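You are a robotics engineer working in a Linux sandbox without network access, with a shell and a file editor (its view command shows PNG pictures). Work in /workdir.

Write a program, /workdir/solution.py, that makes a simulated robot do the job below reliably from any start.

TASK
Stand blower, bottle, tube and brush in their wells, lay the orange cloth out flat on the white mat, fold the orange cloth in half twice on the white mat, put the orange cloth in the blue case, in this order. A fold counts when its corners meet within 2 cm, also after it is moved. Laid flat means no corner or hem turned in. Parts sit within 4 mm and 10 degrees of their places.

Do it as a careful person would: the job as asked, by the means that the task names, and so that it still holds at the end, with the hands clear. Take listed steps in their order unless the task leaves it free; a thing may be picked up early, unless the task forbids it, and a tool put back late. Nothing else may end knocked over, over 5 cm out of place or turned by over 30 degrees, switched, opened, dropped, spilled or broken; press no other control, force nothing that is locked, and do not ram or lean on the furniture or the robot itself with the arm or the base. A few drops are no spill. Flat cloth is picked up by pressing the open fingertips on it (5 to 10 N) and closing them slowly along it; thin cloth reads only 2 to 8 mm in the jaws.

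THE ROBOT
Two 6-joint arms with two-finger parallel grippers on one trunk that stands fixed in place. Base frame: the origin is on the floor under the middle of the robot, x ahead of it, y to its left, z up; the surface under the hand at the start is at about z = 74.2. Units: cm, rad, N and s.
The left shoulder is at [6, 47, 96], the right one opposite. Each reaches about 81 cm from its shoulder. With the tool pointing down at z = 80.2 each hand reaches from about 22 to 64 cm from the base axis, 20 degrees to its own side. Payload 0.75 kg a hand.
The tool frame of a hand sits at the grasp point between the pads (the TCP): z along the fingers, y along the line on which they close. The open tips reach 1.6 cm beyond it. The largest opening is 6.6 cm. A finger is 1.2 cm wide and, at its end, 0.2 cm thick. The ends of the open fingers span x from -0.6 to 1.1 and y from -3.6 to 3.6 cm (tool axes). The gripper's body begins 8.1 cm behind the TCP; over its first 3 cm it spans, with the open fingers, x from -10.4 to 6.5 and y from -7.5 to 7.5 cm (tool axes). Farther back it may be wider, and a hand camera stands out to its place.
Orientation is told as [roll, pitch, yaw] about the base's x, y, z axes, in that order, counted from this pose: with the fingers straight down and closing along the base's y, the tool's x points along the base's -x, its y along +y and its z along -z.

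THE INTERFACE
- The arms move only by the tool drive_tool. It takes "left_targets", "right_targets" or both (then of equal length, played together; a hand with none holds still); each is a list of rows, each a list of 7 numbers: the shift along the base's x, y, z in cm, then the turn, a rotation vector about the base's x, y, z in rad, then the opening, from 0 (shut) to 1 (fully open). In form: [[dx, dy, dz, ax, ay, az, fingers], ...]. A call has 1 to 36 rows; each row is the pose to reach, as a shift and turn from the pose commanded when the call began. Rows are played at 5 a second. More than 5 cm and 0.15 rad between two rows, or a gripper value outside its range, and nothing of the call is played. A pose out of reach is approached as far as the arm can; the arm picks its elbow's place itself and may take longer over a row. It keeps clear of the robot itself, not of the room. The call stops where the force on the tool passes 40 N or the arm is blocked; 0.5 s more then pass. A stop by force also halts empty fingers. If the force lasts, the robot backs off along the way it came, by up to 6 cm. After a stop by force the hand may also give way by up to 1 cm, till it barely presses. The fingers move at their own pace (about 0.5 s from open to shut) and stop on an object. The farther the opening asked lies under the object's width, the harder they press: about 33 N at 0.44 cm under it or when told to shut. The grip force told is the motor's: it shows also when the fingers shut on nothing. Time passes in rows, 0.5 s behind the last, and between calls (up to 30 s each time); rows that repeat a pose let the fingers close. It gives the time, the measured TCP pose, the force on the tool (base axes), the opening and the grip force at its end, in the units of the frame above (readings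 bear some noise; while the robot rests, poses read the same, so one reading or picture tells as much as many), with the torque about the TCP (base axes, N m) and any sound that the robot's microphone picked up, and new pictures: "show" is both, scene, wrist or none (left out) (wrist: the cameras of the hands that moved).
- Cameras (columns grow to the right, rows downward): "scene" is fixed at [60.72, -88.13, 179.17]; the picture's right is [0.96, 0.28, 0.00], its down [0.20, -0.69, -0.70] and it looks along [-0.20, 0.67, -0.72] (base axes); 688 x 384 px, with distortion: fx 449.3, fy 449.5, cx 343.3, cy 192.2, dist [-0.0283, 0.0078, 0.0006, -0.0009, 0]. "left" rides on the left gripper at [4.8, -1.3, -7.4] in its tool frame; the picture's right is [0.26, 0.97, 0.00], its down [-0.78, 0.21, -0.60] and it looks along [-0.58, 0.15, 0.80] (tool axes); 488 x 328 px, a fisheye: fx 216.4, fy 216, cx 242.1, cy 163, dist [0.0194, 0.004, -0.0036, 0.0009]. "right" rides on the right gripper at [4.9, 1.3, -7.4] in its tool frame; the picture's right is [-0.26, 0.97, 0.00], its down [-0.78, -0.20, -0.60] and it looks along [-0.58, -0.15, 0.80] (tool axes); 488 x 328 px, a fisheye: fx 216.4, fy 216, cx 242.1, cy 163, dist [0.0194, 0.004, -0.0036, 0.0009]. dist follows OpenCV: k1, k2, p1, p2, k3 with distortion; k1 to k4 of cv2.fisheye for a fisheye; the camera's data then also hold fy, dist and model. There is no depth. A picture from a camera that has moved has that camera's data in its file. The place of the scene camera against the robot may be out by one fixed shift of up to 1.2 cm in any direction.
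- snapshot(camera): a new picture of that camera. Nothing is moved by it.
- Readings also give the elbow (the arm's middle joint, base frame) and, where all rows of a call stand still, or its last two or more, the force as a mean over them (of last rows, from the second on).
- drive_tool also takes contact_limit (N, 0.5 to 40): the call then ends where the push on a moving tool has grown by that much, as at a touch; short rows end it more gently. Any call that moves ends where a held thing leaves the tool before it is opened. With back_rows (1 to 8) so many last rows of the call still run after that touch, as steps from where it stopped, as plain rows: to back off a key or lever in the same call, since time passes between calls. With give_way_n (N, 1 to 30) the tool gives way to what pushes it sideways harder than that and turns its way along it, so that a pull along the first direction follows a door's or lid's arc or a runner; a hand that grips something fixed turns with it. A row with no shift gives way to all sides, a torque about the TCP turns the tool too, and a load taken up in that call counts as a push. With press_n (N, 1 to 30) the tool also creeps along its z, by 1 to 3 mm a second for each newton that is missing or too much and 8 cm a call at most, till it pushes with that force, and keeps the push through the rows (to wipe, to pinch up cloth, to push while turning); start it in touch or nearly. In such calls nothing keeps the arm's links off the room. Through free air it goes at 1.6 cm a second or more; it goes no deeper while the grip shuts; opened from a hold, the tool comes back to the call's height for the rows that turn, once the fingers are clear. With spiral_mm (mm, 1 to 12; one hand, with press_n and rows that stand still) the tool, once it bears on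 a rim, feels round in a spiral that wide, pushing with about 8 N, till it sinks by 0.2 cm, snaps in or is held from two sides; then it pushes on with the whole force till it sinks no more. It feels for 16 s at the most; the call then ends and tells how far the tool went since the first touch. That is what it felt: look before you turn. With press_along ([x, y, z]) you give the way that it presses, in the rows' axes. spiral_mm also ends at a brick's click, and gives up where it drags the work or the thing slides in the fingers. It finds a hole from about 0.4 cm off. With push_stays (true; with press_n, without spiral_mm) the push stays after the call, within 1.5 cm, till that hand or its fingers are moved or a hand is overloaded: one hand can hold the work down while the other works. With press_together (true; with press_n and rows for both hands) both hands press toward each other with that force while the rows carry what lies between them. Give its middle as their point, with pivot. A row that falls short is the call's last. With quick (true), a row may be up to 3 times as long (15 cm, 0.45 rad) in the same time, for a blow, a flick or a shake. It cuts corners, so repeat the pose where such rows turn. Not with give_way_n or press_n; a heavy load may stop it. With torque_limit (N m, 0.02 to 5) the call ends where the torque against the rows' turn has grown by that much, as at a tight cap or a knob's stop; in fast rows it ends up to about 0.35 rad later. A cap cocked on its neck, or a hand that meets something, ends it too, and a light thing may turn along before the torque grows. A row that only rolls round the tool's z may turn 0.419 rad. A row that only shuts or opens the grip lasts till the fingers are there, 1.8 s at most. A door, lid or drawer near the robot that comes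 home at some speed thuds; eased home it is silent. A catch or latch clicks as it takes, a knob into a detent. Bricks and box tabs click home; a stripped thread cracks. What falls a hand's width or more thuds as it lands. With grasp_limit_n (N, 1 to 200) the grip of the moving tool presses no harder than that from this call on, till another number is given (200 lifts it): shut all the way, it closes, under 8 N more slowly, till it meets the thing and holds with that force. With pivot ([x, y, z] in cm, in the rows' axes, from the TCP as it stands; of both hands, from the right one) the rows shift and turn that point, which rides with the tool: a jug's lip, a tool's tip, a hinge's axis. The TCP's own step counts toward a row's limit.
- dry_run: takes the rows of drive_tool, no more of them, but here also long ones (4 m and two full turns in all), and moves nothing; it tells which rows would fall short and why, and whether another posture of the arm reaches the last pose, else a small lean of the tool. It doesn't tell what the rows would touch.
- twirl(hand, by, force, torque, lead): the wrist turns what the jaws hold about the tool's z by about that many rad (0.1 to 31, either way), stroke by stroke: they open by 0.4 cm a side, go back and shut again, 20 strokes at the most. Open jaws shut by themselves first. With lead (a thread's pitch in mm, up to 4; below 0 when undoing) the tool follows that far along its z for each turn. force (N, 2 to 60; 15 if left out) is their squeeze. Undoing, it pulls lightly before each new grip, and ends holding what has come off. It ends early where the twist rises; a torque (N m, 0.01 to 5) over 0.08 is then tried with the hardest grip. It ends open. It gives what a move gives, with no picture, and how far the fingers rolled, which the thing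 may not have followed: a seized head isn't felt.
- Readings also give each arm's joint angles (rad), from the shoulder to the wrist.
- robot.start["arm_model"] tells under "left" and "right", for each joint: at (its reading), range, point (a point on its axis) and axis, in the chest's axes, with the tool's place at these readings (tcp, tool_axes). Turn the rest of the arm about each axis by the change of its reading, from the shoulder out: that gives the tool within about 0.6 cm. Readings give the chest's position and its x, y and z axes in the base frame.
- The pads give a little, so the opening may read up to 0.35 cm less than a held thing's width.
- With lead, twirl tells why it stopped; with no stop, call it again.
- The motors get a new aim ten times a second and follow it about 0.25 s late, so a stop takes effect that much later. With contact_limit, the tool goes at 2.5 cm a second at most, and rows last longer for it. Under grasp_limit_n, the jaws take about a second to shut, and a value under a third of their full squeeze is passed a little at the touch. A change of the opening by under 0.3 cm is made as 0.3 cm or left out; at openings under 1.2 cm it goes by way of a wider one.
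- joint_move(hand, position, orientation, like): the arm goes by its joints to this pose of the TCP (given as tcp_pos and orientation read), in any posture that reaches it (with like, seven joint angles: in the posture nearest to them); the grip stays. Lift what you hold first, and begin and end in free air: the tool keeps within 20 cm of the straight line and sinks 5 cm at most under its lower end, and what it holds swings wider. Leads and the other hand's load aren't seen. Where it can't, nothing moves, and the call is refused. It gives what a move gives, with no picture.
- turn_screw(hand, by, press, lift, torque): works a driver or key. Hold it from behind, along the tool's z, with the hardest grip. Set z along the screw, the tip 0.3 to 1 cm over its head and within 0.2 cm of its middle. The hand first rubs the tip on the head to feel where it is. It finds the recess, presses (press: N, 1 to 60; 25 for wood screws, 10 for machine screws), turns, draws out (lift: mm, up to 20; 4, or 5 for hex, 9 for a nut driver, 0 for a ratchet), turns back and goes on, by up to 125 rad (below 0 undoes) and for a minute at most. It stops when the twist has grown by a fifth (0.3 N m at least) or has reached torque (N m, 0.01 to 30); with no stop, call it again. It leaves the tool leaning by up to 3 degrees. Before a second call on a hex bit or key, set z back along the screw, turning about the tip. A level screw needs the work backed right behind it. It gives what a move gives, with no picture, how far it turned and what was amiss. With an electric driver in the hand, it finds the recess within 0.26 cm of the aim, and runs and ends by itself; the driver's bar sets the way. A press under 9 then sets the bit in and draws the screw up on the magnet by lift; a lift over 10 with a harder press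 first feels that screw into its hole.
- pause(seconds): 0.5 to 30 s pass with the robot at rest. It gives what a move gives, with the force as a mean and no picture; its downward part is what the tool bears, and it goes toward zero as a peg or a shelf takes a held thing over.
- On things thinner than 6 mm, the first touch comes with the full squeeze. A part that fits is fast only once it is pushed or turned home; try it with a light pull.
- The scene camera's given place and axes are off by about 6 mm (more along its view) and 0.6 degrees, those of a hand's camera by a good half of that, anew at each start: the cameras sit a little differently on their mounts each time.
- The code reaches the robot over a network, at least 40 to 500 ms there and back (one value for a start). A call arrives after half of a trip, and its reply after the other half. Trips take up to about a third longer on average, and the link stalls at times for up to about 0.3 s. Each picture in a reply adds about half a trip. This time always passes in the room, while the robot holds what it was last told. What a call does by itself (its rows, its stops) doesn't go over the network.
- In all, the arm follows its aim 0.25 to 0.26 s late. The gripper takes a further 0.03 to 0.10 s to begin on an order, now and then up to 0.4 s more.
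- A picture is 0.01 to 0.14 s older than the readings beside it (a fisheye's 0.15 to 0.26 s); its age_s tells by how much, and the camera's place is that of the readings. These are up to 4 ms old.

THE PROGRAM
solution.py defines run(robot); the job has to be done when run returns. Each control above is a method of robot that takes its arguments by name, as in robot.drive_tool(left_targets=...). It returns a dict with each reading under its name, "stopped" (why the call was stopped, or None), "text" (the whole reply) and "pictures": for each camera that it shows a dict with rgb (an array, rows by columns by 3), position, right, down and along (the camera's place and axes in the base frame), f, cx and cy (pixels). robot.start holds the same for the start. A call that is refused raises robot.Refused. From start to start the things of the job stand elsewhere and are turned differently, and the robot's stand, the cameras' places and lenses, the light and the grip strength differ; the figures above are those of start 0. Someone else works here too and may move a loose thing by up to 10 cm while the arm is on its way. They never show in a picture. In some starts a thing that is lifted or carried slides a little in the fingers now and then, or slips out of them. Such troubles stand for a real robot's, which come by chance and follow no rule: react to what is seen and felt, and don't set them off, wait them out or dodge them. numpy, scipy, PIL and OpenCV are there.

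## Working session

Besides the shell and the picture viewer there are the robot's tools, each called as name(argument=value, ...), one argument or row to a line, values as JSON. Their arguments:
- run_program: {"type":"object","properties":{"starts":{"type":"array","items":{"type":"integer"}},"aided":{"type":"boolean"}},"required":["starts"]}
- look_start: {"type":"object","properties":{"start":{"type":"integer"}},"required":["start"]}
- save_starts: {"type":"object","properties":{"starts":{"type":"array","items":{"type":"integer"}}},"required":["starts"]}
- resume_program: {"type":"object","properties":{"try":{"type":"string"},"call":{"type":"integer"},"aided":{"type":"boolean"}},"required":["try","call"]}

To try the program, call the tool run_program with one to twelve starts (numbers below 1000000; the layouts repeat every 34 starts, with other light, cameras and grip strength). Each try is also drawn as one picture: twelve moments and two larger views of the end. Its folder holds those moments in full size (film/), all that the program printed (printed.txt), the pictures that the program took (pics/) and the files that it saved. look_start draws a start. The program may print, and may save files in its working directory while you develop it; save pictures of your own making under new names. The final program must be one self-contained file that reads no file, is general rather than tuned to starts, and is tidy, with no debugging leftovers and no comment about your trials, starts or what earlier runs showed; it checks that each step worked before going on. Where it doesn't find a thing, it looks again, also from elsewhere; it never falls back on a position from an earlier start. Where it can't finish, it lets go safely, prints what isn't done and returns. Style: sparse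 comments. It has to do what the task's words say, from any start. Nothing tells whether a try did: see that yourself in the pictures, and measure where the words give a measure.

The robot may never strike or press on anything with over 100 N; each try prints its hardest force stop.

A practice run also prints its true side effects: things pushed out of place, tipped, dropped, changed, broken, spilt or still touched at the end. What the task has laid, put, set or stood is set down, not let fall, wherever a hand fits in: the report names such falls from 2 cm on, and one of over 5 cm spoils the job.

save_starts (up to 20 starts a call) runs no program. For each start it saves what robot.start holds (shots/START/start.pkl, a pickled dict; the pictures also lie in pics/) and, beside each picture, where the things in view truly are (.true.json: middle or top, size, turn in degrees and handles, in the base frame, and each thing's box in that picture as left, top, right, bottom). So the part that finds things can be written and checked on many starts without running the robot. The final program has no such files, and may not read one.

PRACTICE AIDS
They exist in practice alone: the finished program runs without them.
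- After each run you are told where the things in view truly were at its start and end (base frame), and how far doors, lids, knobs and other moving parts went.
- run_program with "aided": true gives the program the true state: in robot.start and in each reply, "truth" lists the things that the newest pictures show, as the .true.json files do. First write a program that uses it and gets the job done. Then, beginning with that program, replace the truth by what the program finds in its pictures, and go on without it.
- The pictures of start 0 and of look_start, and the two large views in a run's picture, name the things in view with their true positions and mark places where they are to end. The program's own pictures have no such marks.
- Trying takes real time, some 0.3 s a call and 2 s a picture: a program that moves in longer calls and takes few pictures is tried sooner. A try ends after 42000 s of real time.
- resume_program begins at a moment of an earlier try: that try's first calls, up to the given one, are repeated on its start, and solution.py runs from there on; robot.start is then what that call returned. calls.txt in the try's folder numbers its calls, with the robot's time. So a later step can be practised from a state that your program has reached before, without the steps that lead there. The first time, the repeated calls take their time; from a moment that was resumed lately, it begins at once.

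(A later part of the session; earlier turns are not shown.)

```bash
cd /workdir && cat build.sh; cat dev.py; cat both.py brief.sh multi.py; cat full.py cloth.py e48.py
```

```text
#!/bin/bash
# usage: build.sh [experiment.py]
cd /workdir
if [ -n "$1" ]; then cat src/[a-y]_*.py dev.py "$1" > solution.py; else cat src/[a-z]_*.py | grep -v "#D$" > solution.py; fi
cat src/[a-y]_*.py dev.py > lib.py
python3 -c "import ast;ast.parse(open('solution.py').read())"


import pickle, time, os, glob
np.set_printoptions(suppress=True, linewidth=200, precision=2)
def state_of(c):
    d={k:v for k,v in c.__dict__.items() if k not in ('robot','left','right','arms','reading','holder','outline','packed')}; d['npacked']=[i.name for i in c.packed]
    a=[{k:v for k,v in arm.__dict__.items() if k not in ('rig','sightings','finger_edges')} for arm in c.arms]
    return d,a,{k:v for k,v in c.reading.items() if k!='pictures'}
class U(pickle.Unpickler):
    def find_class(self,m,n):
        return globals()[n] if n in globals() and isinstance(globals()[n],type) else super().find_class(m,n)
def plain(o):
    if isinstance(o,dict): return {k:plain(v) for k,v in o.items()}
    if isinstance(o,(list,tuple)): return type(o)(plain(v) for v in o)
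    if type(o).__module__==__name__: return {'__cls':type(o).__name__,**plain(o.__dict__)}
    return o
def unplain(o):
    if isinstance(o,dict):
        d={k:unplain(v) for k,v in o.items()}
        if '__cls' in d:
            x=object.__new__(globals()[d.pop('__cls')]); x.__dict__.update(d); return x
        return d
    if isinstance(o,(list,tuple)): return type(o)(unplain(v) for v in o)
    return o
def dump(o,name): pickle.dump(plain(o),open(name+'.pkl','wb'))
def load(name): return unplain(pickle.load(open(name if name.endswith('.pkl') else name+'.pkl','rb')))
def checkpoint(c,name):
    dump(state_of(c),name); print('CHECKPOINT',name,'t',c.reading['t'],flush=True)
def restore(cls,robot,name):
    d,a,rd=load(name)
    c=object.__new__(cls); c.__dict__.update(d); c.robot=robot
    c.reading={**rd,**(robot.start if robot else {})}
    c.arms=[]
    for x in a:
        arm=object.__new__(Arm); arm.__dict__.update(x); arm.rig=c; arm.sightings=[]; arm.finger_edges=None; c.arms.append(arm)
    c.arms=tuple(c.arms); c.left,c.right=c.arms
    c.packed=[i for i in c.items if i.name in d.get('npacked',[p.name for p in d.get('packed',[])])]; c.holder=c.outline=None; c.cloth_state='x'
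    if len(c.packed)==4: c.heap=c.heap[:0]
    return c
def truth(c,name):
    return next((t for t in c.reading.get('truth',[]) if name in t['name']),None)
def sheet(ims,name,cols=3,scale=1):
    ims=[np.nan_to_num(i).clip(0,255).astype(np.uint8) for i in ims]
    ims=[cv2.cvtColor(i,8) if i.ndim==2 else i for i in ims]
    H=max(i.shape[0] for i in ims); W=max(i.shape[1] for i in ims)
    ims=[cv2.copyMakeBorder(i,0,H-i.shape[0],0,W-i.shape[1],0) for i in ims]
    while len(ims)%cols: ims.append(ims[0]*0)
    im=np.vstack([np.hstack(ims[i:i+cols]) for i in range(0,len(ims),cols)])
    if scale!=1: im=cv2.resize(im,None,fx=scale,fy=scale,interpolation=cv2.INTER_AREA if scale<1 else cv2.INTER_CUBIC)
    cv2.imwrite(name,im[:,:,::-1])
def log(*a):
    print(*[str(x).replace('np.float64','').replace('array','') if not isinstance(x,float) else round(x,2) for x in a],file=open('log.txt','a'),flush=True)
def ct(c):
    t=truth(c,'cloth')
    return t and f"own {t['own_corners']} open {t['lies_open']} top {t['top_z']}"
class Exp:
    def __init__(s,robot,name):
        s.c=c=restore(Job if 'Job' in globals() else Folder,robot,name); c.__dict__.setdefault('misses',0); c.wary=True; c.laid=None; s.ims=[]; s.t=time.time()
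        for a in c.arms: a.grip=1.0 if a.opening>6.3 else 0.0 if a.opening<1 else a.opening/6.6
    def snap(s,*a,tag=''):
        c=s.c
        for x in a:
            v=c.scene() if x is None else c.look(x); im=v.rgb
            if x is None:
                u=v.project(c.mat.point(0,0,12)).astype(int); x0=int(np.clip(u[0]-122,0,688-244)); y0=int(np.clip(u[1]-82,0,384-164))
                im=cv2.resize(im[y0:y0+164,x0:x0+244],None,fx=2,fy=2,interpolation=cv2.INTER_CUBIC)
            im=im.copy(); cv2.putText(im,f'{len(s.ims)} {tag}',(5,20),0,.6,(255,255,0),2); s.ims.append(im)
        log(len(s.ims)-1,tag,c.reading['t'],round(time.time()-s.t),ct(c),c.left.opening,c.right.opening)
        sheet(s.ims,'sheet.png',4,.8)
        return v
    def own(s): return np.array(truth(s.c,'cloth')['own_corners'])
def pinch(c,goals,width=4.0,force=4,z=MAT_Z,hover=6,rows=6):
    def at(a,h):
        p,R=goals[a]; return at_height(p,z+h)-R@TIP,R
    c.move({a:[at(a,hover)] for a in goals},{a:width/6.6 for a in goals})
    c.move({a:[at(a,0.8)] for a in goals},step=1.5); c.settle({a:at(a,0.8) for a in goals},.2,1)
    for a in goals:
        for k in range(4):
            z0=a.tip[2]
            r=c.call('drive_tool',**{a.name+'_targets':[[0]*6+[a.grip]]*5},press_n=force,press_along=[0,0,-1])
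            log('  pressed',a.tip,r[a.name+'_contact_force'],r['stopped'],r['t'])
            if z0-a.tip[2]<0.08 and k or a.tip[2]<z+.35: break
        r=c.call('drive_tool',**{a.name+'_targets':[[0]*6+[float(g)] for g in np.r_[np.linspace(a.grip,0,rows+1)[1:],0]]},press_n=force,press_along=[0,0,-1])
        a.grip=0; a.play[1:3]=1
        log('  closed',a.tip,r[a.name+'_contact_force'],r['stopped'],a.opening,r['t'],ct(c))
def held(c,x,z,half,turn,y=0):
    # turn: +45deg = far corner bisector, 0 = along x, -45deg = near corner bisector
    return {a:(c.mat.point(x,y+a.side*half,z),(0 if a.side>0 else np.pi)+a.side*turn) for a in c.arms}
def run2(c,*ws,**k): return c.trace({a:[w[a] for w in ws] for a in c.arms},**k)
def forces(c): return c.reading['left_contact_force'],c.reading['right_contact_force']
def lay(e,near=-15.5):
    c=e.c; L,R=c.arms
    c.move({a:[(a.pose[0]+6*UP,a.pose[1])] for a in c.arms})
    h=min(10,norm(L.tip-R.tip)/2)
    run2(c,held(c,-2,22,h,.2),held(c,0,33,9.5,0))
    run2(c,held(c,0,33,10.7,0),step=.4)
    r=run2(c,held(c,0,33,16,0),contact_limit=5,step=.4)
    d=norm(L.tip-R.tip); log('stretch',r,d,forces(c)); h=d/2-.5
    run2(c,held(c,6,33,h,0)); e.snap(None); log(forces(c))
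    r=run2(c,held(c,near+30,30,h,0),held(c,near+27,25.5,h,0),held(c,near+14,13,h,-.2),held(c,near+3,3,h,-.7),held(c,near,.8,h,-.78),step=2)
    log(r,forces(c),L.tip,R.tip); e.snap(None,L,R)
    c.fingers({L:.3,R:.3},3); e.snap(L,R)
    run2(c,held(c,near-3,.8,h+3,-.78),held(c,near-3,8,h+3,-.78),step=1)
    c.move({a:[(c.mat.point(-10,a.side*14,24),attitude(-a.side*.9,-.1))] for a in c.arms},{L:1,R:1}); e.snap(None,L,R)
def reach_pinch(c,a,p,yaw):
    for t in np.arange(0,.9,.1):
        A=attitude(yaw,t)
        if a.inverse(at_height(p,MAT_Z-.5)-A@TIP+1.5*heading(yaw),A) is not None: log('tilt',t); return p,A
def pinch2(c,goals,force=4,z=MAT_Z,rows=7,keep=1.0):
    # goals: arm -> (outer finger point, outward bearing, closing bearing, width)
    def at(a,h):
        p,out,cl,w=goals[a]; return at_height(p-keep*w/2*heading(out),z+h),cl
    def pose(a,h):
        p,cl=at(a,h); yaw=cl-np.pi/2
        for t in np.arange(0,.9,.05):
            A=attitude(yaw,t); wr=at(a,0)[0]-A@TIP-20*A[:,2]
            if norm(wr-a.shoulder)<EASY_REACH: break
        return p-A@TIP,A
    c.move({a:[pose(a,6)] for a in goals},{a:goals[a][3]/6.6 for a in goals})
    c.move({a:[pose(a,0.8)] for a in goals},step=1.5); c.settle({a:pose(a,0.8) for a in goals},.15,2)
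    log(' aim',[a.tip-at(a,.8)[0] for a in goals])
    for k in range(4):
        z0={a:a.tip[2] for a in goals}
        r=c.call('drive_tool',**{a.name+'_targets':[[0]*6+[a.grip]]*5 for a in goals},press_n=force,press_along=[0,0,-1])
        log('  pressed',[a.tip-at(a,0)[0] for a in goals],forces(c),r['stopped'],r['t'])
        if all(z0[a]-a.tip[2]<0.08 and k or a.tip[2]<z+.35 for a in goals): break
    r=c.call('drive_tool',**{a.name+'_targets':[[*map(float,-keep*s*goals[a][3]/2*heading(goals[a][1])),0,0,0,float(a.grip*(1-s))] for s in np.r_[np.linspace(0,1,rows+1)[1:],1]] for a in goals},press_n=force,press_along=[0,0,-1])
    for a in goals: a.grip=0; a.play[1:3]=1
    log('  closed',[a.tip for a in goals],forces(c),r['stopped'],[a.opening for a in goals],r['t'],ct(c))
def overview(e,tag=''):
    c=e.c
    c.move({a:[(c.mat.point(-10,a.side*15,24),attitude(-a.side*.9,-.1))] for a in c.arms},{a:1 for a in c.arms}); e.snap(None,*c.arms,tag=tag)
def slope(a): return np.degrees(a.pose[1][2,1])
def press(c,arms,rows,force):
    return c.call('drive_tool',**{a.name+'_targets':rows[a] for a in arms},press_n=force,press_along=[0,0,-1])
def pinch3(c,a,p,cl,w,force=4,bias=0,fix=True,rows=7):
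    def pose(h):
        A=attitude(cl-np.pi/2); A=rot(A[:,0]*-np.radians(bias))@A; return at_height(p,MAT_Z+h)-A@TIP,A
    c.go(a,pose(4),grip=w/6.6); c.go(a,pose(.8),step=1.5); s=[slope(a)]
    for k in range(4):
        z0=a.tip[2]; press(c,[a],{a:[[0]*6+[a.grip]]*4},force); s.append(slope(a))
        if z0-a.tip[2]<0.08 and k or a.tip[2]<MAT_Z+.35: break
    for k in range(3 if fix else 0):
        if abs(slope(a)-bias)<.25: break
        R=a.pose[1]; turn=R[:,0]*np.radians(slope(a)-bias)*np.sign(-R[2,2]); shift=R@TIP-rot(turn)@R@TIP
        press(c,[a],{a:[[*map(float,shift),*map(float,turn),a.grip]]*3},force); s.append(slope(a))
    o0=np.array(truth(c,'cloth')['own_corners']); t0=c.reading['t']; z=a.tip[2]; f=c.reading[a.name+'_contact_force']; tq=c.reading[a.name+'_torque']
    r=press(c,[a],{a:[[0]*6+[float(a.grip*(1-s))] for s in np.r_[np.linspace(0,1,rows+1)[1:],1]]},force); a.grip=0; a.play[1:3]=1
    o1=np.array(truth(c,'cloth')['own_corners'])
    log(a.name,'w',w,'F',force,'slopes',np.array(s),round(slope(a),2),'z',round(z,2),f,tq,'OPEN',a.opening,'dt',round(r['t']-t0,1),'moved',((o1-o0)@heading(cl)))
def unpinch(c,a,w,force=3):
    press(c,[a],{a:[[0]*6+[float(w/6.6*s)] for s in np.r_[np.linspace(0,1,5)[1:],1]]},force); a.grip=w/6.6
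    c.go(a,(a.pose[0]+4*UP,a.pose[1]))
def tr(c,item,foot):
    t=truth(c,item.name)
    if not t or not hasattr(c,'off'): return ''
    return f"T{(np.array(t['centre'])+c.off-foot-UP*item.top/2)} {t['tilt']}"
import traceback
def record(cls,robot,body):
    c=cls(robot) if isinstance(cls,type) else cls; c0=Rig.look; shots=[]
    def look(self,arm):
        v=c0(self,arm); v.truth=self.reading.get('truth'); v.t=self.reading['t']; shots.append(v); return v
    Rig.look=look
    call0=Rig.call; n=[0]
    def call(self,tool,**k):
        r=call0(self,tool,**k); n[0]+=1
        m=truth(self,'mat')
        if m and self.mat is not None and hasattr(self,'calibrated') and not hasattr(self,'off'): self.off=self.mat.centre-m['top']
        if r.get('stopped') and 'contact_limit' not in k: log('STOP',n[0],r['stopped'])
        return r
    Rig.call=call; Rig.ncalls=n
    f0=Rig.follow
    def follow(self,paths,*a,**k):
        if len(getattr(self,'packed',[]))==4:
            B=self.obstacles(); who=[f.name for f in traceback.extract_stack()[-5:-1]]
            if self.right in paths:
                g=min((norm((p+HAND_BALLS[:,:3]@R.T)[:,None]-B[:,:3])-HAND_BALLS[:,3:]-B[:,3]).min() for p,R in paths[self.right])
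                if g<2: log('NEAR items',float(g),*who)
            N=len(next(iter(paths.values()))); P={a:paths.get(a,[a.pose]*N) for a in self.arms}
            g=min(arms_gap({a:P[a][i] for a in P}) for i in range(N))
            if g<.5: log('NEAR arms',float(g),*who)
        return f0(self,paths,*a,**k)
    Rig.follow=follow
    try: body(c)
    except Exception as ex:
        log('FAILED',c.reading['t'],traceback.format_exc()[-600:]); print('FAILED',repr(ex))
    dump(shots,'shots')
def overlay(v,it,f,axis=UP,h=None,size=380):
    R=axes_about(axis); P,O,C=it.outline((v.p-f)@R); P=f+P@R.T; ok,px,n=v.edges(P,O@R.T,C,3); uv=v.project(P)
    m=(uv.max(0)+uv.min(0))/2; h=h or max(25,np.ptp(uv,axis=0).max()*.6); S=size/2/h
    im=cv2.warpAffine(v.rgb,np.array([[S,0,-S*(m[0]-h)],[0,S,-S*(m[1]-h)]],float),(size,size),flags=cv2.INTER_CUBIC)
    for u,o,p in zip(uv,ok,px):
        cv2.circle(im,tuple(map(int,(u-m+h)*S)),1,(0,0,255) if o else (255,0,0),-1)
        if o: cv2.circle(im,tuple(map(int,(p-m+h)*S)),1,(255,255,0),-1)
    return im
NOTES=[]
def note(c,o):
    t=truth(c,'cloth'); own=np.array(t['own_corners'])+getattr(c,'off',0) if t else None
    NOTES.append(dict(views=o.views,centre=o.centre,own=own,t=c.reading['t'],open=t and t['lies_open'],top=t and t['top_z'],mat=c.mat))
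    dump(NOTES[-1],'note%02d'%(len(NOTES)-1))
    log('SEEN',len(NOTES)-1,c.reading['t'],'area',round(o.area),o.whole,t and (t['lies_open'],t['top_z']),
        ' '.join(f"{i}:{v.score:.2f}"+('*%d'%norm(own-v.point).argmin() if t and norm(own-v.point).min()<1.2 else '') for i,v in enumerate(o.vertices)))
def draw_note(n,k=0,size=420,half=27,o=None,label=''):
    o=o or Outline(n['views'],n['centre']); g=Grid(o.centre,half,2*half/size); v=o.views[k]
    im=np.nan_to_num(g.draw(v,v.rgb.astype(np.float32),MAT_Z+.1)).clip(0,255).astype(np.uint8)[::-1,::-1].copy()
    px=lambda p: tuple(int(x) for x in (size-g.cell(p))[::-1])
    for p in o.points[::3]: cv2.circle(im,px(p),0,(0,0,255),-1)
    for i,x in enumerate(o.vertices):
        cv2.putText(im,f'{i}:{x.score:.1f}',tuple(np.add(px(x.point+2.2*x.outward),(-14,4)).tolist()),0,.42,(0,0,160),1)
    if n['own'] is not None:
        for i,p in enumerate(n['own']): cv2.circle(im,px(p),5,(0,255,255),1)
    cv2.putText(im,f"{label} {n['open']}",(4,16),0,.55,(255,0,255),2)
    return im
SNAPS=[]
def snap(c,tag,*arms):
    for x in (None,)+arms:
        v=c.scene() if x is None else c.look(x); im=v.rgb
        if x is None:
            u=v.project(c.mat.point(0,0,8)).astype(int); x0=int(np.clip(u[0]-122,0,688-244)); y0=int(np.clip(u[1]-82,0,384-164))
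            im=cv2.resize(im[y0:y0+164,x0:x0+244],None,fx=2,fy=2,interpolation=cv2.INTER_CUBIC)
        im=im.copy(); cv2.putText(im,f'{len(NOTES)} {tag}',(5,20),0,.6,(255,255,0),2); SNAPS.append(im)
    sheet(SNAPS,"sheet.png",5,.65)
def HOOK(*a): pass
def zoom(c,tag,p,half=60):
    v=c.scene(); u=v.project(p).astype(int); im=cv2.copyMakeBorder(v.rgb,half,half,half,half,0)[u[1]:u[1]+2*half,u[0]:u[0]+2*half]
    im=cv2.resize(im,(328,328),interpolation=cv2.INTER_CUBIC); cv2.putText(im,f'{len(NOTES)} {tag}',(5,20),0,.6,(255,255,0),2); SNAPS.append(im); sheet(SNAPS,"sheet.png",5,.65)
STEP=2.0
def lay_exp(robot,variants,far=1,name='029_start3'):
    e=Exp(robot,f'/workdir/runs/{name}/packed')
    def body(c):
        global STEP
        c.cloth_at=c.mat.point(-2,0)
        for far,kind,how,STEP in variants:
            o=c.see_cloth()
            a,b=[max(o.vertices,key=lambda v:(v.point-o.centre)@[far,s,0]) for s in (1,-1)]
            cg=c.corner_grips
            if kind=='side': c.corner_grips=lambda arm,o,v,t:cg(arm,o,v,np.array([-far,0,0.]))
            plan=c.lay_plan(o,a,b); c.__dict__.pop('corner_grips',0)
            log('lay',far,kind,how,[g.rank for g in plan[0].values()])
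            try: c.lay(*plan,True,how)
            except Lost as ex: log('LOST',ex); c.drop_safely()
        c.see_cloth()
    record(e.c,robot,body)
INSET=(2,3)
def pairs(c):
    if not truth(c,'cloth'): return None
< truncated lines 253-274 >
        cv2.putText(im,tag,(5,20),0,.6,(0,0,255),2); SNAPS.append(im); sheet(SNAPS,"sheet.png",5,.65)
def stroke(c,lines,press=2,closing=None,w=0.0,rate=.6):
    grips={}
    for a,(p,q) in lines.items():
        for flip in (0,np.pi):
            g=Grip(p,bearing(q-p)+flip,w)
            if abs(c.twist(a,p,g.closing))<1.9 and c.can_take(a,g): grips[a]=g; break
    log('stroke gap',len(grips)==2 and hands_gap(*[g.pose for g in grips.values()]))
    c.touch_down(grips,press); n=int(max(norm(q-p) for p,q in lines.values())/rate)
    st=c.bear_down({a:[((q-p)*s,a.grip) for s in np.r_[np.linspace(0,1,n+1)[1:],1]] for a,(p,q) in lines.items()},press)
    log(' stroked',st,[(a.tip-lines[a][1],a.force) for a in lines],ct(c))
    c.move({a:[(a.pose[0]+6*UP,a.pose[1])] for a in lines},step=1.5)
def corners_log(c,tag):
    log(tag,ct(c),'pairs',pairs(c),[a.opening for a in c.arms])
def cc(c):
    t=truth(c,'cloth'); return np.array(t['own_corners'])+getattr(c,'off',0)
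def eye(c,arm,p,yaw,dist=9,h=3.5,lean=.75):
    R=attitude(yaw,lean); tip=at_height(p-dist*heading(yaw),MAT_Z+h); pose=(tip-R@TIP,R)
    c.go(arm,(pose[0]+8*UP,R),pose,grip=1.0,step=3)
def edge_trial(c,arm,edge,inward,f,slope,press=5,gap=1.0,lift=7,flip=False,lean=np.zeros(3),squeeze=200):
    w=f+gap; s=-1 if flip else 1
    g=Grip(edge+(f-w/2)*inward,bearing(s*inward),w,w/2*inward,lean,s*slope); assert c.can_take(arm,g)
    o0=cc(c); c.pinch({arm:g},press,squeeze,0.0); o1=cc(c); a=arm.opening; snap(c,f'f{f} s{slope}',arm)
    c.trace({arm:[(arm.tip+lift*UP+.3*lift*inward,g.closing)]},step=1.2,leans={arm:lean}); o2=cc(c)
    log('EDGE',arm.name,'f',f,'slope',slope,'F',press,'open',a,arm.opening,c.reading[arm.name+'_grasp_force'],'\n   z',o2[:,2]-MAT_Z,'moved',(o1-o0)@inward,'from tip',norm(o2-arm.tip),pairs(c)); snap(c,'up',arm)
    c.trace({arm:[(g.point+g.drift+.6*UP,g.closing)]},step=1.2,leans={arm:lean})
    c.release({arm:-(f+1)*inward},{arm:lean}); corners_log(c,'  back')
def prows(c,arm,poses,grips,press=None):
    # rows as relative tool poses from the present one
    p0,R0=arm.pose
    rows=[[*map(float,p-p0),*map(float,rotvec(R@R0.T)),float(g)] for (p,R),g in zip(poses,grips)]
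    k=dict(press_n=press,press_along=[0,0,-1]) if press else {}
    arm.grip=grips[-1]
    return c.call('drive_tool',**{arm.name+'_targets':rows},grasp_limit_n=200,**k)['stopped']
def finger_pose(point,R,sign,w):
    # pose with the finger on the side sign of tool y at point
    return point-R@(TIP+[0,sign*w/2,0]),R
def grip_trial(c,arm,kind,edge,inward,flip,idx,f=4,slope=.05,press=5,lift=7,push=3):
    s=-1 if flip else 1; o0=cc(c); cl=bearing(s*inward); ax=np.cross(inward,UP)
    if kind=='edge':
        w=min(6.6,f+1); g=Grip(edge+(f-w/2)*inward,cl,w,w/2*inward,slope=s*slope); assert c.can_take(arm,g); c.pinch({arm:g},press,200,0.0)
    if kind=='top':
        w=f; g=Grip(edge+(.8+w/2)*inward,cl,w,w/2*inward,slope=s*slope); assert c.can_take(arm,g); c.pinch({arm:g},press,200,0.0); f=f+.8
    if kind=='arc':
        w=f+1; g=Grip(edge+(f-w/2)*inward,cl,w,w/2*inward,slope=s*slope); assert c.can_take(arm,g); c.touch_down({arm:g},press)
        c.bear_down({arm:[(x/2*inward,(w-x)/6.6) for x in (.6,1.2,1.7,1.7)]},press); w-=1.7
        p,R=arm.pose; inner=p+R@(TIP+[0,s*w/2,0]); sh=np.r_[np.linspace(0,1,7)[1:],1]
        prows(c,arm,[finger_pose(inner,rot(-ax*min(.5,x))@R,s,w*(1-x)) for x in sh],list((1-sh)*w/6.6),press)
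    if kind=='scoop':
        w=4.0; R=rot(ax*slope)@attitude(cl-np.pi/2); low=at_height(edge-1.2*inward,MAT_Z)
        c.take_turn(arm); c.go(arm,finger_pose(low+8*UP,R,-s,w),finger_pose(low+.6*UP,R,-s,w),grip=w/6.6); c.land([arm],press)
        log('  landed',arm.pose[0]+arm.pose[1]@(TIP+[0,-s*w/2,0])-low,arm.force)
        c.bear_down({arm:[(x*inward,arm.grip) for x in np.linspace(0,1.2+push,9)[1:]]},press); snap(c,'in',arm); log('  in',cc(c)[idx]-o0[idx])
        p,R=arm.pose; outer=p+R@(TIP+[0,-s*w/2,0]); sh=np.r_[np.linspace(0,1,7)[1:],1]
        prows(c,arm,[finger_pose(outer,rot(-ax*x*.3)@R,-s,w*(1-x)) for x in sh],list((1-sh)*w/6.6),press); f=push
    o1=cc(c); a=arm.opening; snap(c,f'{kind} f{f} s{slope}',arm)
    c.trace({arm:[(arm.tip+lift*UP+.3*lift*inward,cl)]},step=1.2); o2=cc(c)
    log('TRY',kind,arm.name,'f',f,'slope',slope,'F',press,'open',a,arm.opening,c.reading[arm.name+'_grasp_force'],'z',o2[idx,2]-MAT_Z,'moved',(o1-o0)[idx]@inward,'from tip',norm(o2-arm.tip)[idx],'pair',norm(o2[idx[0]]-o2[idx[1]]))
    c.trace({arm:[(at_height(edge+f*inward,MAT_Z+.6),cl)]},step=1.2)
    c.release({arm:-(f+1)*inward}); log('    back',(cc(c)-o0)[idx].ravel())
class Still:
    def moved_in(s,v): return False
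def left_end(c): o=cc(c); return at_height([o[[1,2],0].max()+2,o[[1,2],1].max()],MAT_Z),np.array([0,-1,0.]),True,[1,2]
def right_hem(c): o=cc(c); return at_height([o[[0,3],0].min(),o[[0,3],1].max()+2],MAT_Z),np.array([1,0,0.]),False,[0,3]
def rel(c,tag):
    if not truth(c,'cloth'): return log(tag,[(a.opening,c.reading[a.name+'_grasp_force']) for a in c.arms if a.opening<1.5])
    o=cc(c); m=o.mean(0); p=pairs(c)
    log(tag,'mid',m[:2],' '.join(f'{i}:({a:.1f} {b:.1f} {z:.1f})' for i,(a,b,z) in enumerate(np.c_[(o-m)[:,:2],o[:,2]-MAT_Z])),'pairs',p,[(a.opening,c.reading[a.name+'_grasp_force']) for a in c.arms if a.opening<1.5],'top',truth(c,'cloth')['top_z'])
def big(c,tag,arm):
    im=c.look(arm).rgb[10:260,100:400]; im=cv2.resize(im,None,fx=1.05,fy=1.05,interpolation=cv2.INTER_CUBIC); cv2.putText(im,tag,(5,20),0,.6,(0,0,255),2); SNAPS.append(im); sheet(SNAPS,'sheet.png',5,1)
def snap(c,tag,*arms):
    v=c.scene(); t=truth(c,'cloth'); p=np.array(t['centre']) if t else c.cloth_at
    u=v.project(p).astype(int); im=cv2.copyMakeBorder(v.rgb,100,100,100,100,0)[u[1]+40:u[1]+150,u[0]+35:u[0]+165]
    im=cv2.resize(im,(315,262),interpolation=cv2.INTER_CUBIC); cv2.putText(im,f'{len(NOTES)} {tag}',(5,20),0,.6,(255,255,0),2); SNAPS.append(im); sheet(SNAPS,"sheet.png",5,1)
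    for a in arms: big(c,tag,a)
def two(c,o,hem=2.0,fold=1.2,lean=.45,flip=0,end=1.0,press=9,back=.5,shift=0,low=2.0):
    nr,fr,fl,nl=q=o.quad(); L,R=c.arms
    u=unit(fr+fl-nr-nl); v=np.cross(UP,u); near,far=(nr+nl)/2+shift*v,(fr+fl)/2+shift*v
    G={R:Grip(near+hem*u,bearing(v)+flip*np.pi,6.5,lean=lean*u),L:Grip(far-fold*u,bearing(v),6.5)}
    assert all(c.can_take(a,g) for a,g in G.items())
    log('gap',hands_gap(G[L].pose,G[R].pose),[g.pose[1][:,2] for g in G.values()])
    c.pinch(G,press,200,0); rel(c,'pinch'); snap(c,'pinch',R)
    m=(G[L].point+G[R].point)/2; P={a:m+.98*(g.point-m) for a,g in G.items()}; e=end-m[1]
    def go(*w,b=0,**k): c.draw({a:[(P[a]+y*v+z*UP,g.closing) for y,z in w] for a,g in G.items()},step=1.5,leans={R:lean*u+b*v},**k)
    go((0,8)); rel(c,'up'); snap(c,'up',R)
    go((3,15),(e+17,15.5),rest=4); rel(c,'hang'); snap(c,'hang',R)
    go((e+15.5,12.5),(e+11,9.5),(e+4,4.5)); rel(c,'low')
    go((e,low),b=back); rel(c,'down'); snap(c,'down',R)
    c.release({R:-3*v+2.5*UP,L:-3*v+2.5*UP},{R:lean*u+back*v}); rel(c,'free')
    c.cloth_at=m+(e+5)*v
    return seen(c,27)
def one(c,o,hem=3.0,shift=0,press=9,top=16,end=-13.5,start=4):
    nr,fr,fl,nl=q=o.quad(); L,R=c.arms
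    u=unit(fr+fl-nr-nl); v=np.cross(UP,u); m=(nr+nl)/2+hem*u+shift*v
    g=Grip(m,bearing(v),6.5); assert c.can_take(R,g)
    c.pinch({R:g},press,200,0); rel(c,'pinch'); log(R.tip); snap(c,'pinch',R)
    def go(*w,lean=0,**k): c.draw({R:[(m+y*v+z*UP,g.closing) for y,z in w]},step=1.5,leans={R:lean*v},**k)
    go((0,8),(start,top+4),rest=4); rel(c,'hang'); snap(c,'hang',R)
    go((start-1,top+2),(start-5,top-4),(start-10,8.5),(end+3.5,5)); rel(c,'low'); snap(c,'low')
    go((end,2),lean=.5); rel(c,'down'); snap(c,'down',R)
    c.release({R:-3*v+2.5*UP},{R:.5*v}); rel(c,'free')
    return seen(c,27)
def tiny(c,tag,arm,n=8):
    im=c.look(arm).rgb[40:230,150:340]; im=cv2.resize(im,(197,197),interpolation=cv2.INTER_AREA); cv2.putText(im,tag,(3,14),0,.45,(0,0,255),1); SNAPS.append(im); sheet(SNAPS,'sheet.png',n,1)
def stages(c,arm,point,closing,w=6.5,press=9,rows=2,drift=0,marks=(5.5,4.5,3.5,2.5,1.3,0),slope=0,tag=''):
    v=heading(closing); g=Grip(point,closing,w,drift*w/2*v,slope=slope); assert c.can_take(arm,g)
    c.touch_down({arm:g},press); o0=cc(c); a=w; tr=[]
    for b in marks:
        sh=np.r_[np.linspace(0,1,rows+1)[1:],1]
        st=c.bear_down({arm:[(s*(a-b)/w*g.drift,(a+(b-a)*s)/6.6) for s in sh]},press,grasp_limit_n=200); a=b
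        tr.append(f'{arm.opening:.1f}/{arm.tip[2]-MAT_Z:.2f}/{arm.force[2]:.0f}:'+','.join(f'{x:.1f}' for x in ((cc(c)-o0)[:,1]))); tiny(c,f'{tag} {b}',arm)
    c.call('pause',seconds=1.0); op=arm.opening; o1=cc(c)
    c.trace({arm:[(arm.tip+6*UP,closing)]},step=1.2); o2=cc(c); tiny(c,f'{op} up',arm)
    log('STAGES',tag,'w',w,'F',press,'rows',rows,'open',op,arm.opening,'up',(o2-o0)[:,1],'\n    ',' '.join(tr))
    c.trace({arm:[(g.point+g.drift+.8*UP,closing)]},step=1.2); c.unpinch({arm:g}); tiny(c,'after',arm); log('    back',(cc(c)-o0)[:,:2].ravel())
import json,fcntl
def popq():
    with open('/workdir/queue.json','r+') as f:
        fcntl.flock(f,fcntl.LOCK_EX); q=json.load(f); v=q.pop(0); f.seek(0); f.truncate(); json.dump(q,f)
    return v
def gather(c,arm,g,press,stop,rise,rows=5):
    c.touch_down({arm:g},press); o0=cc(c)
    sh=np.r_[np.linspace(0,1,rows+1)[1:],1]
    c.bear_down({arm:[(np.zeros(3),(g.width+(stop-g.width)*s)/6.6) for s in sh]},press,grasp_limit_n=200)
    log(' half',arm.opening,arm.tip[2]-MAT_Z,arm.force,(cc(c)-o0)[:,1])
    if stop>0:
        if rise:
            c.trace({arm:[(arm.tip+rise*UP,g.closing)]},step=1); log(' risen',arm.tip[2]-MAT_Z,arm.force,(cc(c)-o0)[:,1])
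        c.fingers({arm:0.0},rows=2)
    c.call('pause',seconds=1.0)
    log(' shut',arm.opening,arm.tip[2]-MAT_Z,arm.force,(cc(c)-o0)[:,1]); tiny(c,f'shut {arm.opening}',arm)
    return o0
def topview(c,arm,p,tag,n=8):
    v=c.look_at(arm,p,24); g=Grid(p,13,26/196); im=np.nan_to_num(g.draw(v,v.rgb.astype(np.float32),MAT_Z+.3)).clip(0,255).astype(np.uint8)[::-1,::-1].copy()
    SNAPS.append(im); sheet(SNAPS,'sheet.png',n,1)
def wide(c,tag,arm,n=6):
    im=c.look(arm).rgb[0:250,90:400]; im=cv2.resize(im,(260,210),interpolation=cv2.INTER_AREA); cv2.putText(im,tag,(3,14),0,.45,(0,0,255),1); SNAPS.append(im); sheet(SNAPS,'sheet.png',n,1)
def snap(c,tag,*arms):
    v=c.scene(); t=truth(c,'cloth'); p=np.array(t['centre']) if t else c.cloth_at
    u=v.project(p).astype(int); im=cv2.copyMakeBorder(v.rgb,100,100,100,100,0)[u[1]+45:u[1]+150,u[0]+35:u[0]+165]
    im=cv2.resize(im,(260,210),interpolation=cv2.INTER_CUBIC); cv2.putText(im,f'{len(NOTES)} {tag}',(5,20),0,.6,(255,255,0),2); SNAPS.append(im); sheet(SNAPS,"sheet.png",6,1)
    for a in arms: wide(c,tag,a)
V={}
def side(c,arm,p,tag,yaw=-np.pi/2,n=6,dist=6,h=4):
    eye(c,arm,p,yaw,dist,h,.6); c.call('pause',seconds=.5); v=c.look(arm); u=v.project(p).astype(int)
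    im=cv2.copyMakeBorder(v.rgb,150,150,150,150,0)[u[1]+150-45:u[1]+150+65,u[0]+150-95:u[0]+150+95]; im=cv2.resize(im[::-1,::-1],(260,150),interpolation=cv2.INTER_CUBIC)
    cv2.putText(im,tag,(3,14),0,.45,(0,0,255),1); SNAPS.append(im); sheet(SNAPS,'sheet.png',n,1); rel(c,tag)
    c.go(arm,(arm.pose[0]+7*UP,arm.pose[1]),step=3)
def hands(c,tag,n=6):
    for a in c.arms:
        im=c.look(a).rgb[40:240,120:370][::-1,::-1]; im=cv2.resize(im,(260,210),interpolation=cv2.INTER_CUBIC); cv2.putText(im,a.name[0]+' '+tag,(3,14),0,.45,(0,0,255),1); SNAPS.append(im)
    sheet(SNAPS,'sheet.png',n,1)
def top(c,tag,h=37,half=20):
    o=c.see_cloth(h); log('   shape',o.sides(),*o.dents()); rel(c,tag); SNAPS.append(draw_note(NOTES[-1],0,210,half,o,label=tag)); sheet(SNAPS,'sheet.png',6); return o
def glide(c,routes,grips=None,step=1.5,rest=1,**k):
    routes={a:[a.pose]+list(r) for a,r in routes.items()}; paths={a:[] for a in routes}
    for leg in range(len(next(iter(routes.values())))-1):
        n=int(max(max(norm(r[leg+1][0]-r[leg][0])/step,norm(rotvec(r[leg+1][1]@r[leg][1].T))/.09) for r in routes.values()))+1
        for a,r in routes.items():
            (p,R),(q,S)=r[leg:leg+2]; p=p+R@TIP; q=q+S@TIP
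            for s in np.linspace(0,1,n+1)[1:]:
                T=rot(s*rotvec(S@R.T))@R; paths[a].append((p+s*(q-p)-T@TIP,T))
    return c.follow(paths,grips,rest,**k)
def relu(c,tag,u):
    if not truth(c,'cloth'): return
    o=cc(c); m=o.mean(0); v=np.cross(UP,u)
    log(f'{tag:8}',' '.join(f'{i}:({(p-m)@u:.1f} {(p-m)@v:.1f} {p[2]-MAT_Z:.1f})' for i,p in enumerate(o)),'max',round(float(pairs(c).max()),1),[a.opening for a in c.arms],'top',truth(c,'cloth')['top_z'])
from lib import *
import sys
d='runs/'+sys.argv[1] if len(sys.argv)>1 else sorted(glob.glob('runs/*'))[-1]; N=[load(f) for f in sorted(glob.glob(d+'/note??.pkl'))]
parts=[]
if N:
    sheet([draw_note(n,0,316,24,label=str(i)) for i,n in enumerate(N)],'v/c.png',5); parts.append(cv2.imread('v/c.png'))
if os.path.exists(d+'/sheet.png') and len(sys.argv)<3: parts.append(cv2.imread(d+'/sheet.png'))
if parts:
    W=max(p.shape[1] for p in parts)
    cv2.imwrite('v/a.png',np.vstack([cv2.copyMakeBorder(x,0,0,0,W-x.shape[1],0) for x in parts]))
L=open(d+'/log.txt').read(); L=L[max(0,L.find('SEEN 0')):]
if len(sys.argv)<3: print(d); print(''.join(l[:210].rstrip()+'\n' for l in L.splitlines()))
#!/bin/bash
python3 both.py $1 | cut -c1-170 | grep -v "^ *[0-9.]* *down\|closing\|pinched\|   pull\|stroke\|^STEP spread" | sed -e 's/pairs.*top/top/' -e 's/True (\(.*\)) 0:.*/(\1)/' -e 's/CALL//' | awk '/^SEEN/{printf "\n%s",$0;next} /^   shape|^   true/{printf "%s",$0;next} {printf "\n   %s",$0}' | sed -e 's/   */ /g'
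from lib import *
import sys
rows=[]
for name in sys.argv[1:]:
    d='runs/'+name; N=[load(f) for f in sorted(glob.glob(d+'/note??.pkl'))]
    ims=[draw_note(n,0,176,24,label=str(i)) for i,n in enumerate(N)]
    ims+= [np.zeros_like(ims[0])]*(-len(ims)%9)
    rows+=ims
sheet(rows,'v/a.png',9)
ROUNDS=18
def run(robot):
    def body(c):
        try:
            c.calibrate(); c.calibrated=1; c.pack_items()
            c.park(*c.arms); checkpoint(c,'packed'); log('CALL',c.ncalls)
            c.pack_cloth(); c.park(*c.arms); log('DONE',c.reading['t'],c.ncalls)
        except Trouble as e:
            log('FAILED',traceback.format_exc()[-500:]); print('FAILED',e); c.let_go_of_all()
    record(Job,robot,body)
def run(robot):
    e=Exp(robot,'/workdir/runs/NAME/packed')
    def body(c):
        c.pack_cloth(); c.park(*c.arms); log('DONE',c.reading['t'],c.ncalls)
    record(e.c,robot,body)
def run(robot):
    e=Exp(robot,'/workdir/runs/029_start3/packed'); V.update(popq()); log('SEEN 0 VARIANT',V)
    def show(c):
        o=seen(c,27); SNAPS.append(draw_note(NOTES[-1],0,210,14,o)); sheet(SNAPS,'sheet.png',10,.62); return o
    def body(c):
        c.cloth_at=c.mat.point(2,0); c.first_fold(c.see_cloth()); ol=c.see_cloth(32)
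        try: c.second_fold(ol)
        except Lost as ex: log('LOST',ex); c.drop_safely()
        o=show(c)
        if V.get('stow',1): c.stow(o); relu(c,' stowed',c.mat.R[:,0]); show(c)
    record(e.c,robot,body)
```

```bash
cd /workdir && cat src/e_outline.py; cat notes.py | head -50
```

```text
# ---------------------------------------------------------------- seeing cloth

SIDE = 29.8
# after no, one and two folds: least and most area, shortest and longest sides, deepest dent
SHAPES = ((815, 920, (28.0, 31.5), 1.0),
          (390, 470, ([13.2, 28, 13.2, 28], [15.9, 31, 15.9, 31]), 1.3),
          (180, 245, (12.8, 16.1), 1.5))


def warmth(rgb):
    return (rgb[..., 0] - rgb[..., 1]) / (rgb.sum(-1) + 20)


class Vertex:
    """A place where the outline turns sharply; it may be a corner of the cloth or only the end of a fold."""

    def __init__(self, outline, index):
        self.index = index
        self.point = outline.at(index)
        self.ways, self.runs, lines, bends = [], [], [], []
        for sense in (1, -1):
            points = outline.at(index + sense * np.arange(3, 14))
            way = np.linalg.svd(points - points.mean(0))[2][0]
            way *= np.sign(way @ (points[-1] - points[0]))
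            self.ways.append(way)
            lines.append(points.mean(0))
            bends.append(np.abs(cross(way, points - points.mean(0))).max())
            self.runs.append(outline.straight_run(index, sense))
        self.angle = np.arccos(np.clip(self.ways[0] @ self.ways[1], -1, 1))
        self.outward = -unit(self.ways[0] + self.ways[1])
        tip = lines[0] + self.ways[0] * cross(lines[1] - lines[0], self.ways[1]) / (cross(*self.ways) + 1e-6)
        self.blunt, self.bend = norm(tip - self.point), max(bends)
        self.score = np.exp(-((self.angle - np.pi / 2) / 0.3) ** 2 - (self.blunt / 0.8) ** 2 - (self.bend / 0.25) ** 2)


class Outline:
    """The outline of the cloth on the table, counterclockwise, as some pictures agree on it."""

    STEP = 0.25

    def __init__(self, views, centre):
        self.views = views
        self.grid = Grid(centre, 42, 0.14)
        cloth, bare = np.any([self.cover(view) for view in views], 0)
        mask = cv2.morphologyEx((cloth & ~bare).astype(np.uint8), cv2.MORPH_CLOSE, np.ones((3, 3)))
        contours = cv2.findContours(mask, cv2.RETR_EXTERNAL, cv2.CHAIN_APPROX_NONE)[0]
        self.area = max(map(cv2.contourArea, contours), default=0) * self.grid.step**2
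        if self.area < 50:
            raise Lost("the cloth is not in sight")
        contour = max(contours, key=cv2.contourArea)
        self.mask = cv2.drawContours(np.zeros_like(mask), [contour], -1, 1, -1) > 0
        self.centre = at_height(self.grid.xy[self.mask].mean(0), MAT_Z)
        self.whole = np.sum(ndimage.binary_dilation(self.mask, iterations=2) & ~cloth & ~bare) < 25
        points = ndimage.gaussian_filter1d(self.grid.origin + self.grid.step * contour[:, 0, ::-1], 1.2, axis=0, mode="wrap")
        if cross(points, np.roll(points, -1, 0)).sum() < 0:
            points = points[::-1]
        length = np.r_[0, np.cumsum(norm(np.diff(points, axis=0)))]
        self.points = at_height(np.c_[[np.interp(np.arange(0, length[-1], self.STEP), length, c) for c in points.T]].T, MAT_Z)
        ahead, behind = (unit(np.roll(self.points, shift, 0) - self.points) for shift in (-7, 7))
        sharpness = np.where(cross(ahead, behind) > 0, (ahead * behind).sum(1), -1)
        peaks = (sharpness > -0.8) & (sharpness == ndimage.maximum_filter1d(sharpness, 13, mode="wrap"))
        self.vertices = [Vertex(self, index) for index in np.flatnonzero(peaks)]

    def cover(self, view):
        """Where the picture shows cloth, and where it shows that there is none."""
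        rgb = self.grid.draw(view, view.colours(), MAT_Z + 0.1)
        warm = warmth(rgb) > 0.085
        return warm, ~warm & ((rgb.max(-1) > 85) | (greenness(rgb) > 0.06))

    def moved_in(self, view):
        return np.sum(ndimage.binary_erosion(self.mask, iterations=9) & self.cover(view)[1]) * self.grid.step**2 > 14

    def at(self, index):
        return self.points[index % len(self.points)]

    def straight_run(self, index, sense):
        """For how many steps from this point on the outline stays about straight."""
        points = self.at(index + sense * np.arange(int(SIDE / self.STEP) + 4))
        for count in range(8, len(points), 2):
            chord = points[count] - points[0]
            if np.abs(cross(unit(chord), points[:count] - points[0])).max() > 0.3 + 0.03 * norm(chord):
                break
        return count - 2

    def depth(self, points):
        """How far points lie inside the outline."""
        contour = self.points[:, :2].astype(np.float32)
        return np.array([cv2.pointPolygonTest(contour, (float(x), float(y)), True) for x, y, _ in np.atleast_2d(points)])

    def quad(self, yaw=0.0):
        """Where straight lines fitted to the four sides meet, counterclockwise from the near right."""
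        corners = at_height(cv2.boxPoints(cv2.minAreaRect(self.points[:, :2].astype(np.float32))), MAT_Z)
        middle = corners.mean(0)
        corners = np.array(sorted(corners, key=lambda corner: wrap(bearing(corner - middle) - yaw)))
        for _ in range(2):
            lines = []
            for a, b in zip(corners, np.roll(corners, -1, 0)):
                share, inside = (self.points - a) @ (b - a) / norm(b - a) ** 2, cross(unit(b - a), self.points - a)
                near = self.points[(np.abs(share - 0.5) < 0.42) & (inside < 4)]
                if len(near) < 8:
                    return corners
                fit = cv2.fitLine(near[:, :2].astype(np.float32), cv2.DIST_L1, 0, 0.01, 0.01).ravel()
                lines.append((at_height(fit[2:], MAT_Z), at_height(fit[:2], 0.0)))
            corners = np.array([p + u * cross(q - p, v) / (cross(u, v) + 1e-6) for (p, u), (q, v) in zip(lines[-1:] + lines, lines)])
        return corners

    def sides(self):
        """The lengths of the right, far, left and near side."""
        return norm(np.roll(self.quad(), -1, 0) - self.quad())

    def yaw(self):
        near_right, far_right, far_left, near_left = self.quad()
        return bearing(far_right + far_left - near_right - near_left)

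    def dents(self):
        """How far the outline falls short of its four corners, and of its sides at the most."""
        corners = self.quad()
        along = np.vstack([np.linspace(a, b, 21)[2:-2] for a, b in zip(corners, np.roll(corners, -1, 0))])
        return -self.depth(corners), -self.depth(along).min()

    def is_folded(self, times):
        """Whether this is the outline of the whole cloth, a half or a quarter of it, with nothing turned in or standing out."""
        least, most, (short, long), dent = SHAPES[times]
        sides, (corners, along) = self.sides(), self.dents()
        return (self.whole and least < self.area < most and corners.max() < dent and along < dent + 0.3
                and np.all(sides > short) and np.all(sides < long))
from lib import *
import sys
run=sys.argv[1]; ims=[]; cols=int(sys.argv[2]); starts=sys.argv[3:] or [d.split('start')[1] for d in sorted(glob.glob(f'runs/{run}_start*'))]
for s in starts:
    f=f'runs/{run}_start{s}/notes.pkl'
    if not os.path.exists(f): continue
    N=load(f)
    row=[draw_note(n,0,380,25,label=f'{s}/{i}') for i,n in enumerate(N)]
    ims+=row+[row[0]*0]*(-len(row)%cols)
sheet(ims,'v/a.png',cols)
```

```bash
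cd /workdir && echo '[{}]' > queue.json && ./build.sh e50.py && sed -n 250,276p dev.py | cut -c1-260
```

```text
def trial(c,arm,point,closing,w,press,rows=6,drift=np.zeros(3),squeeze=200,lift=3,tag='',lean=np.zeros(3),undo=True):
    g=Grip(point,closing,w,drift,lean); assert c.can_take(arm,g)
    c.touch_down({arm:g},press); o0=np.array(truth(c,'cloth')['own_corners']); z=arm.tip[2]; f=arm.force[2]; t0=c.reading['t']
    sh=np.r_[np.linspace(0,1,rows+1)[1:],1]
    st=c.bear_down({arm:[(s*g.drift,(1-s)*arm.grip) for s in sh]},press,grasp_limit_n=squeeze); a=arm.opening
    if a>.3: c.bear_down({arm:[(np.zeros(3),0.)]*4},press)
    b=arm.opening; o1=np.array(truth(c,'cloth')['own_corners']); t1=c.reading['t']
    c.go(arm,(arm.pose[0]+lift*UP,arm.pose[1]),step=1)
    log('TRIAL',tag,'w',w,'F',press,'rows',rows,'z',z,'f',f,'open',a,b,arm.opening,st,'dt',t1-t0,'moved',(o1-o0)@heading(closing))
    snap(c,f'{tag} F{press} w{w} o{arm.opening}',arm)
    if undo:
        c.go(arm,(arm.pose[0]-(lift-.6)*UP,arm.pose[1]),step=1); c.unpinch({arm:g})
    return g
def close(c,arm,p,tag,swings=(0,),h=13):
    for sw in swings:
        pose=c.viewpoint(arm,p,h,sw,.45,.3)
        if pose is None: continue
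        c.rise(arm,82); c.go(arm,pose,grip=1.0,step=3,rest=2); v=c.look(arm); u=v.project(p).astype(int)
        im=cv2.copyMakeBorder(v.rgb,100,100,100,100,0)[u[1]:u[1]+200,u[0]:u[0]+200]; im=cv2.resize(im,(488,488),interpolation=cv2.INTER_CUBIC)
        cv2.putText(im,tag,(5,20),0,.6,(0,0,255),2); SNAPS.append(im); sheet(SNAPS,"sheet.png",5,.65)
def stroke(c,lines,press=2,closing=None,w=0.0,rate=.6):
    grips={}
    for a,(p,q) in lines.items():
        for flip in (0,np.pi):
            g=Grip(p,bearing(q-p)+flip,w)
            if abs(c.twist(a,p,g.closing))<1.9 and c.can_take(a,g): grips[a]=g; break
    log('stroke gap',len(grips)==2 and hands_gap(*[g.pose for g in grips.values()]))
```

resume_program(
  try="045_start3",
  call=388,
  aided=true,
)

```text
start 3: the program ran to its end; ended at 762 s after 59 calls; force stops 0; side effects: none; picture: runs/096_start3/film.png
truly, at the start (base frame, cm): black air blower middle [65.7, 27.0, 79.4], turned -166.0 degrees; white spray bottle middle [56.9, 35.1, 79.1], turned 154.0 degrees; yellow swab tube middle [44.6, 55.5, 78.2], turned 93.0 degrees; red keyboard brush middle [54.5, 29.1, 78.6], turned -87.0 degrees; orange cloth middle [31.4, 35.8, 75.7], its own corners [[27.6, 35.3, 74.1], [34.2, 29.2, 74.1], [34.2, 30.2, 76.7], [34.9, 48.3, 74.2]], 24% lying open; white mat top [43.5, 6.0, 74.2], turned -90.0 degrees; blue case top [37.0, -27.5, 74.4], turned -90.0 degrees; blue case middle [40.2, -27.5, 75.5], turned -90.0 degrees
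truly, at the end (base frame, cm): black air blower middle [51.3, -19.9, 79.8], turned 75.0 degrees; white spray bottle middle [51.5, -26.3, 79.5], turned 95.0 degrees; yellow swab tube middle [51.3, -31.6, 78.6], turned 29.0 degrees; red keyboard brush middle [51.4, -36.6, 79.0], turned -137.0 degrees; orange cloth middle [41.3, 3.2, 75.1], its own corners [[31.5, 2.6, 77.8], [34.0, 7.0, 74.3], [33.7, 5.6, 74.5], [34.7, 8.1, 75.3]], 25% lying open; white mat top [43.5, 6.0, 74.2], turned -90.0 degrees; blue case top [36.8, -27.9, 74.4], turned -90.0 degrees; blue case middle [40.0, -27.9, 75.5], turned -90.0 degrees
```

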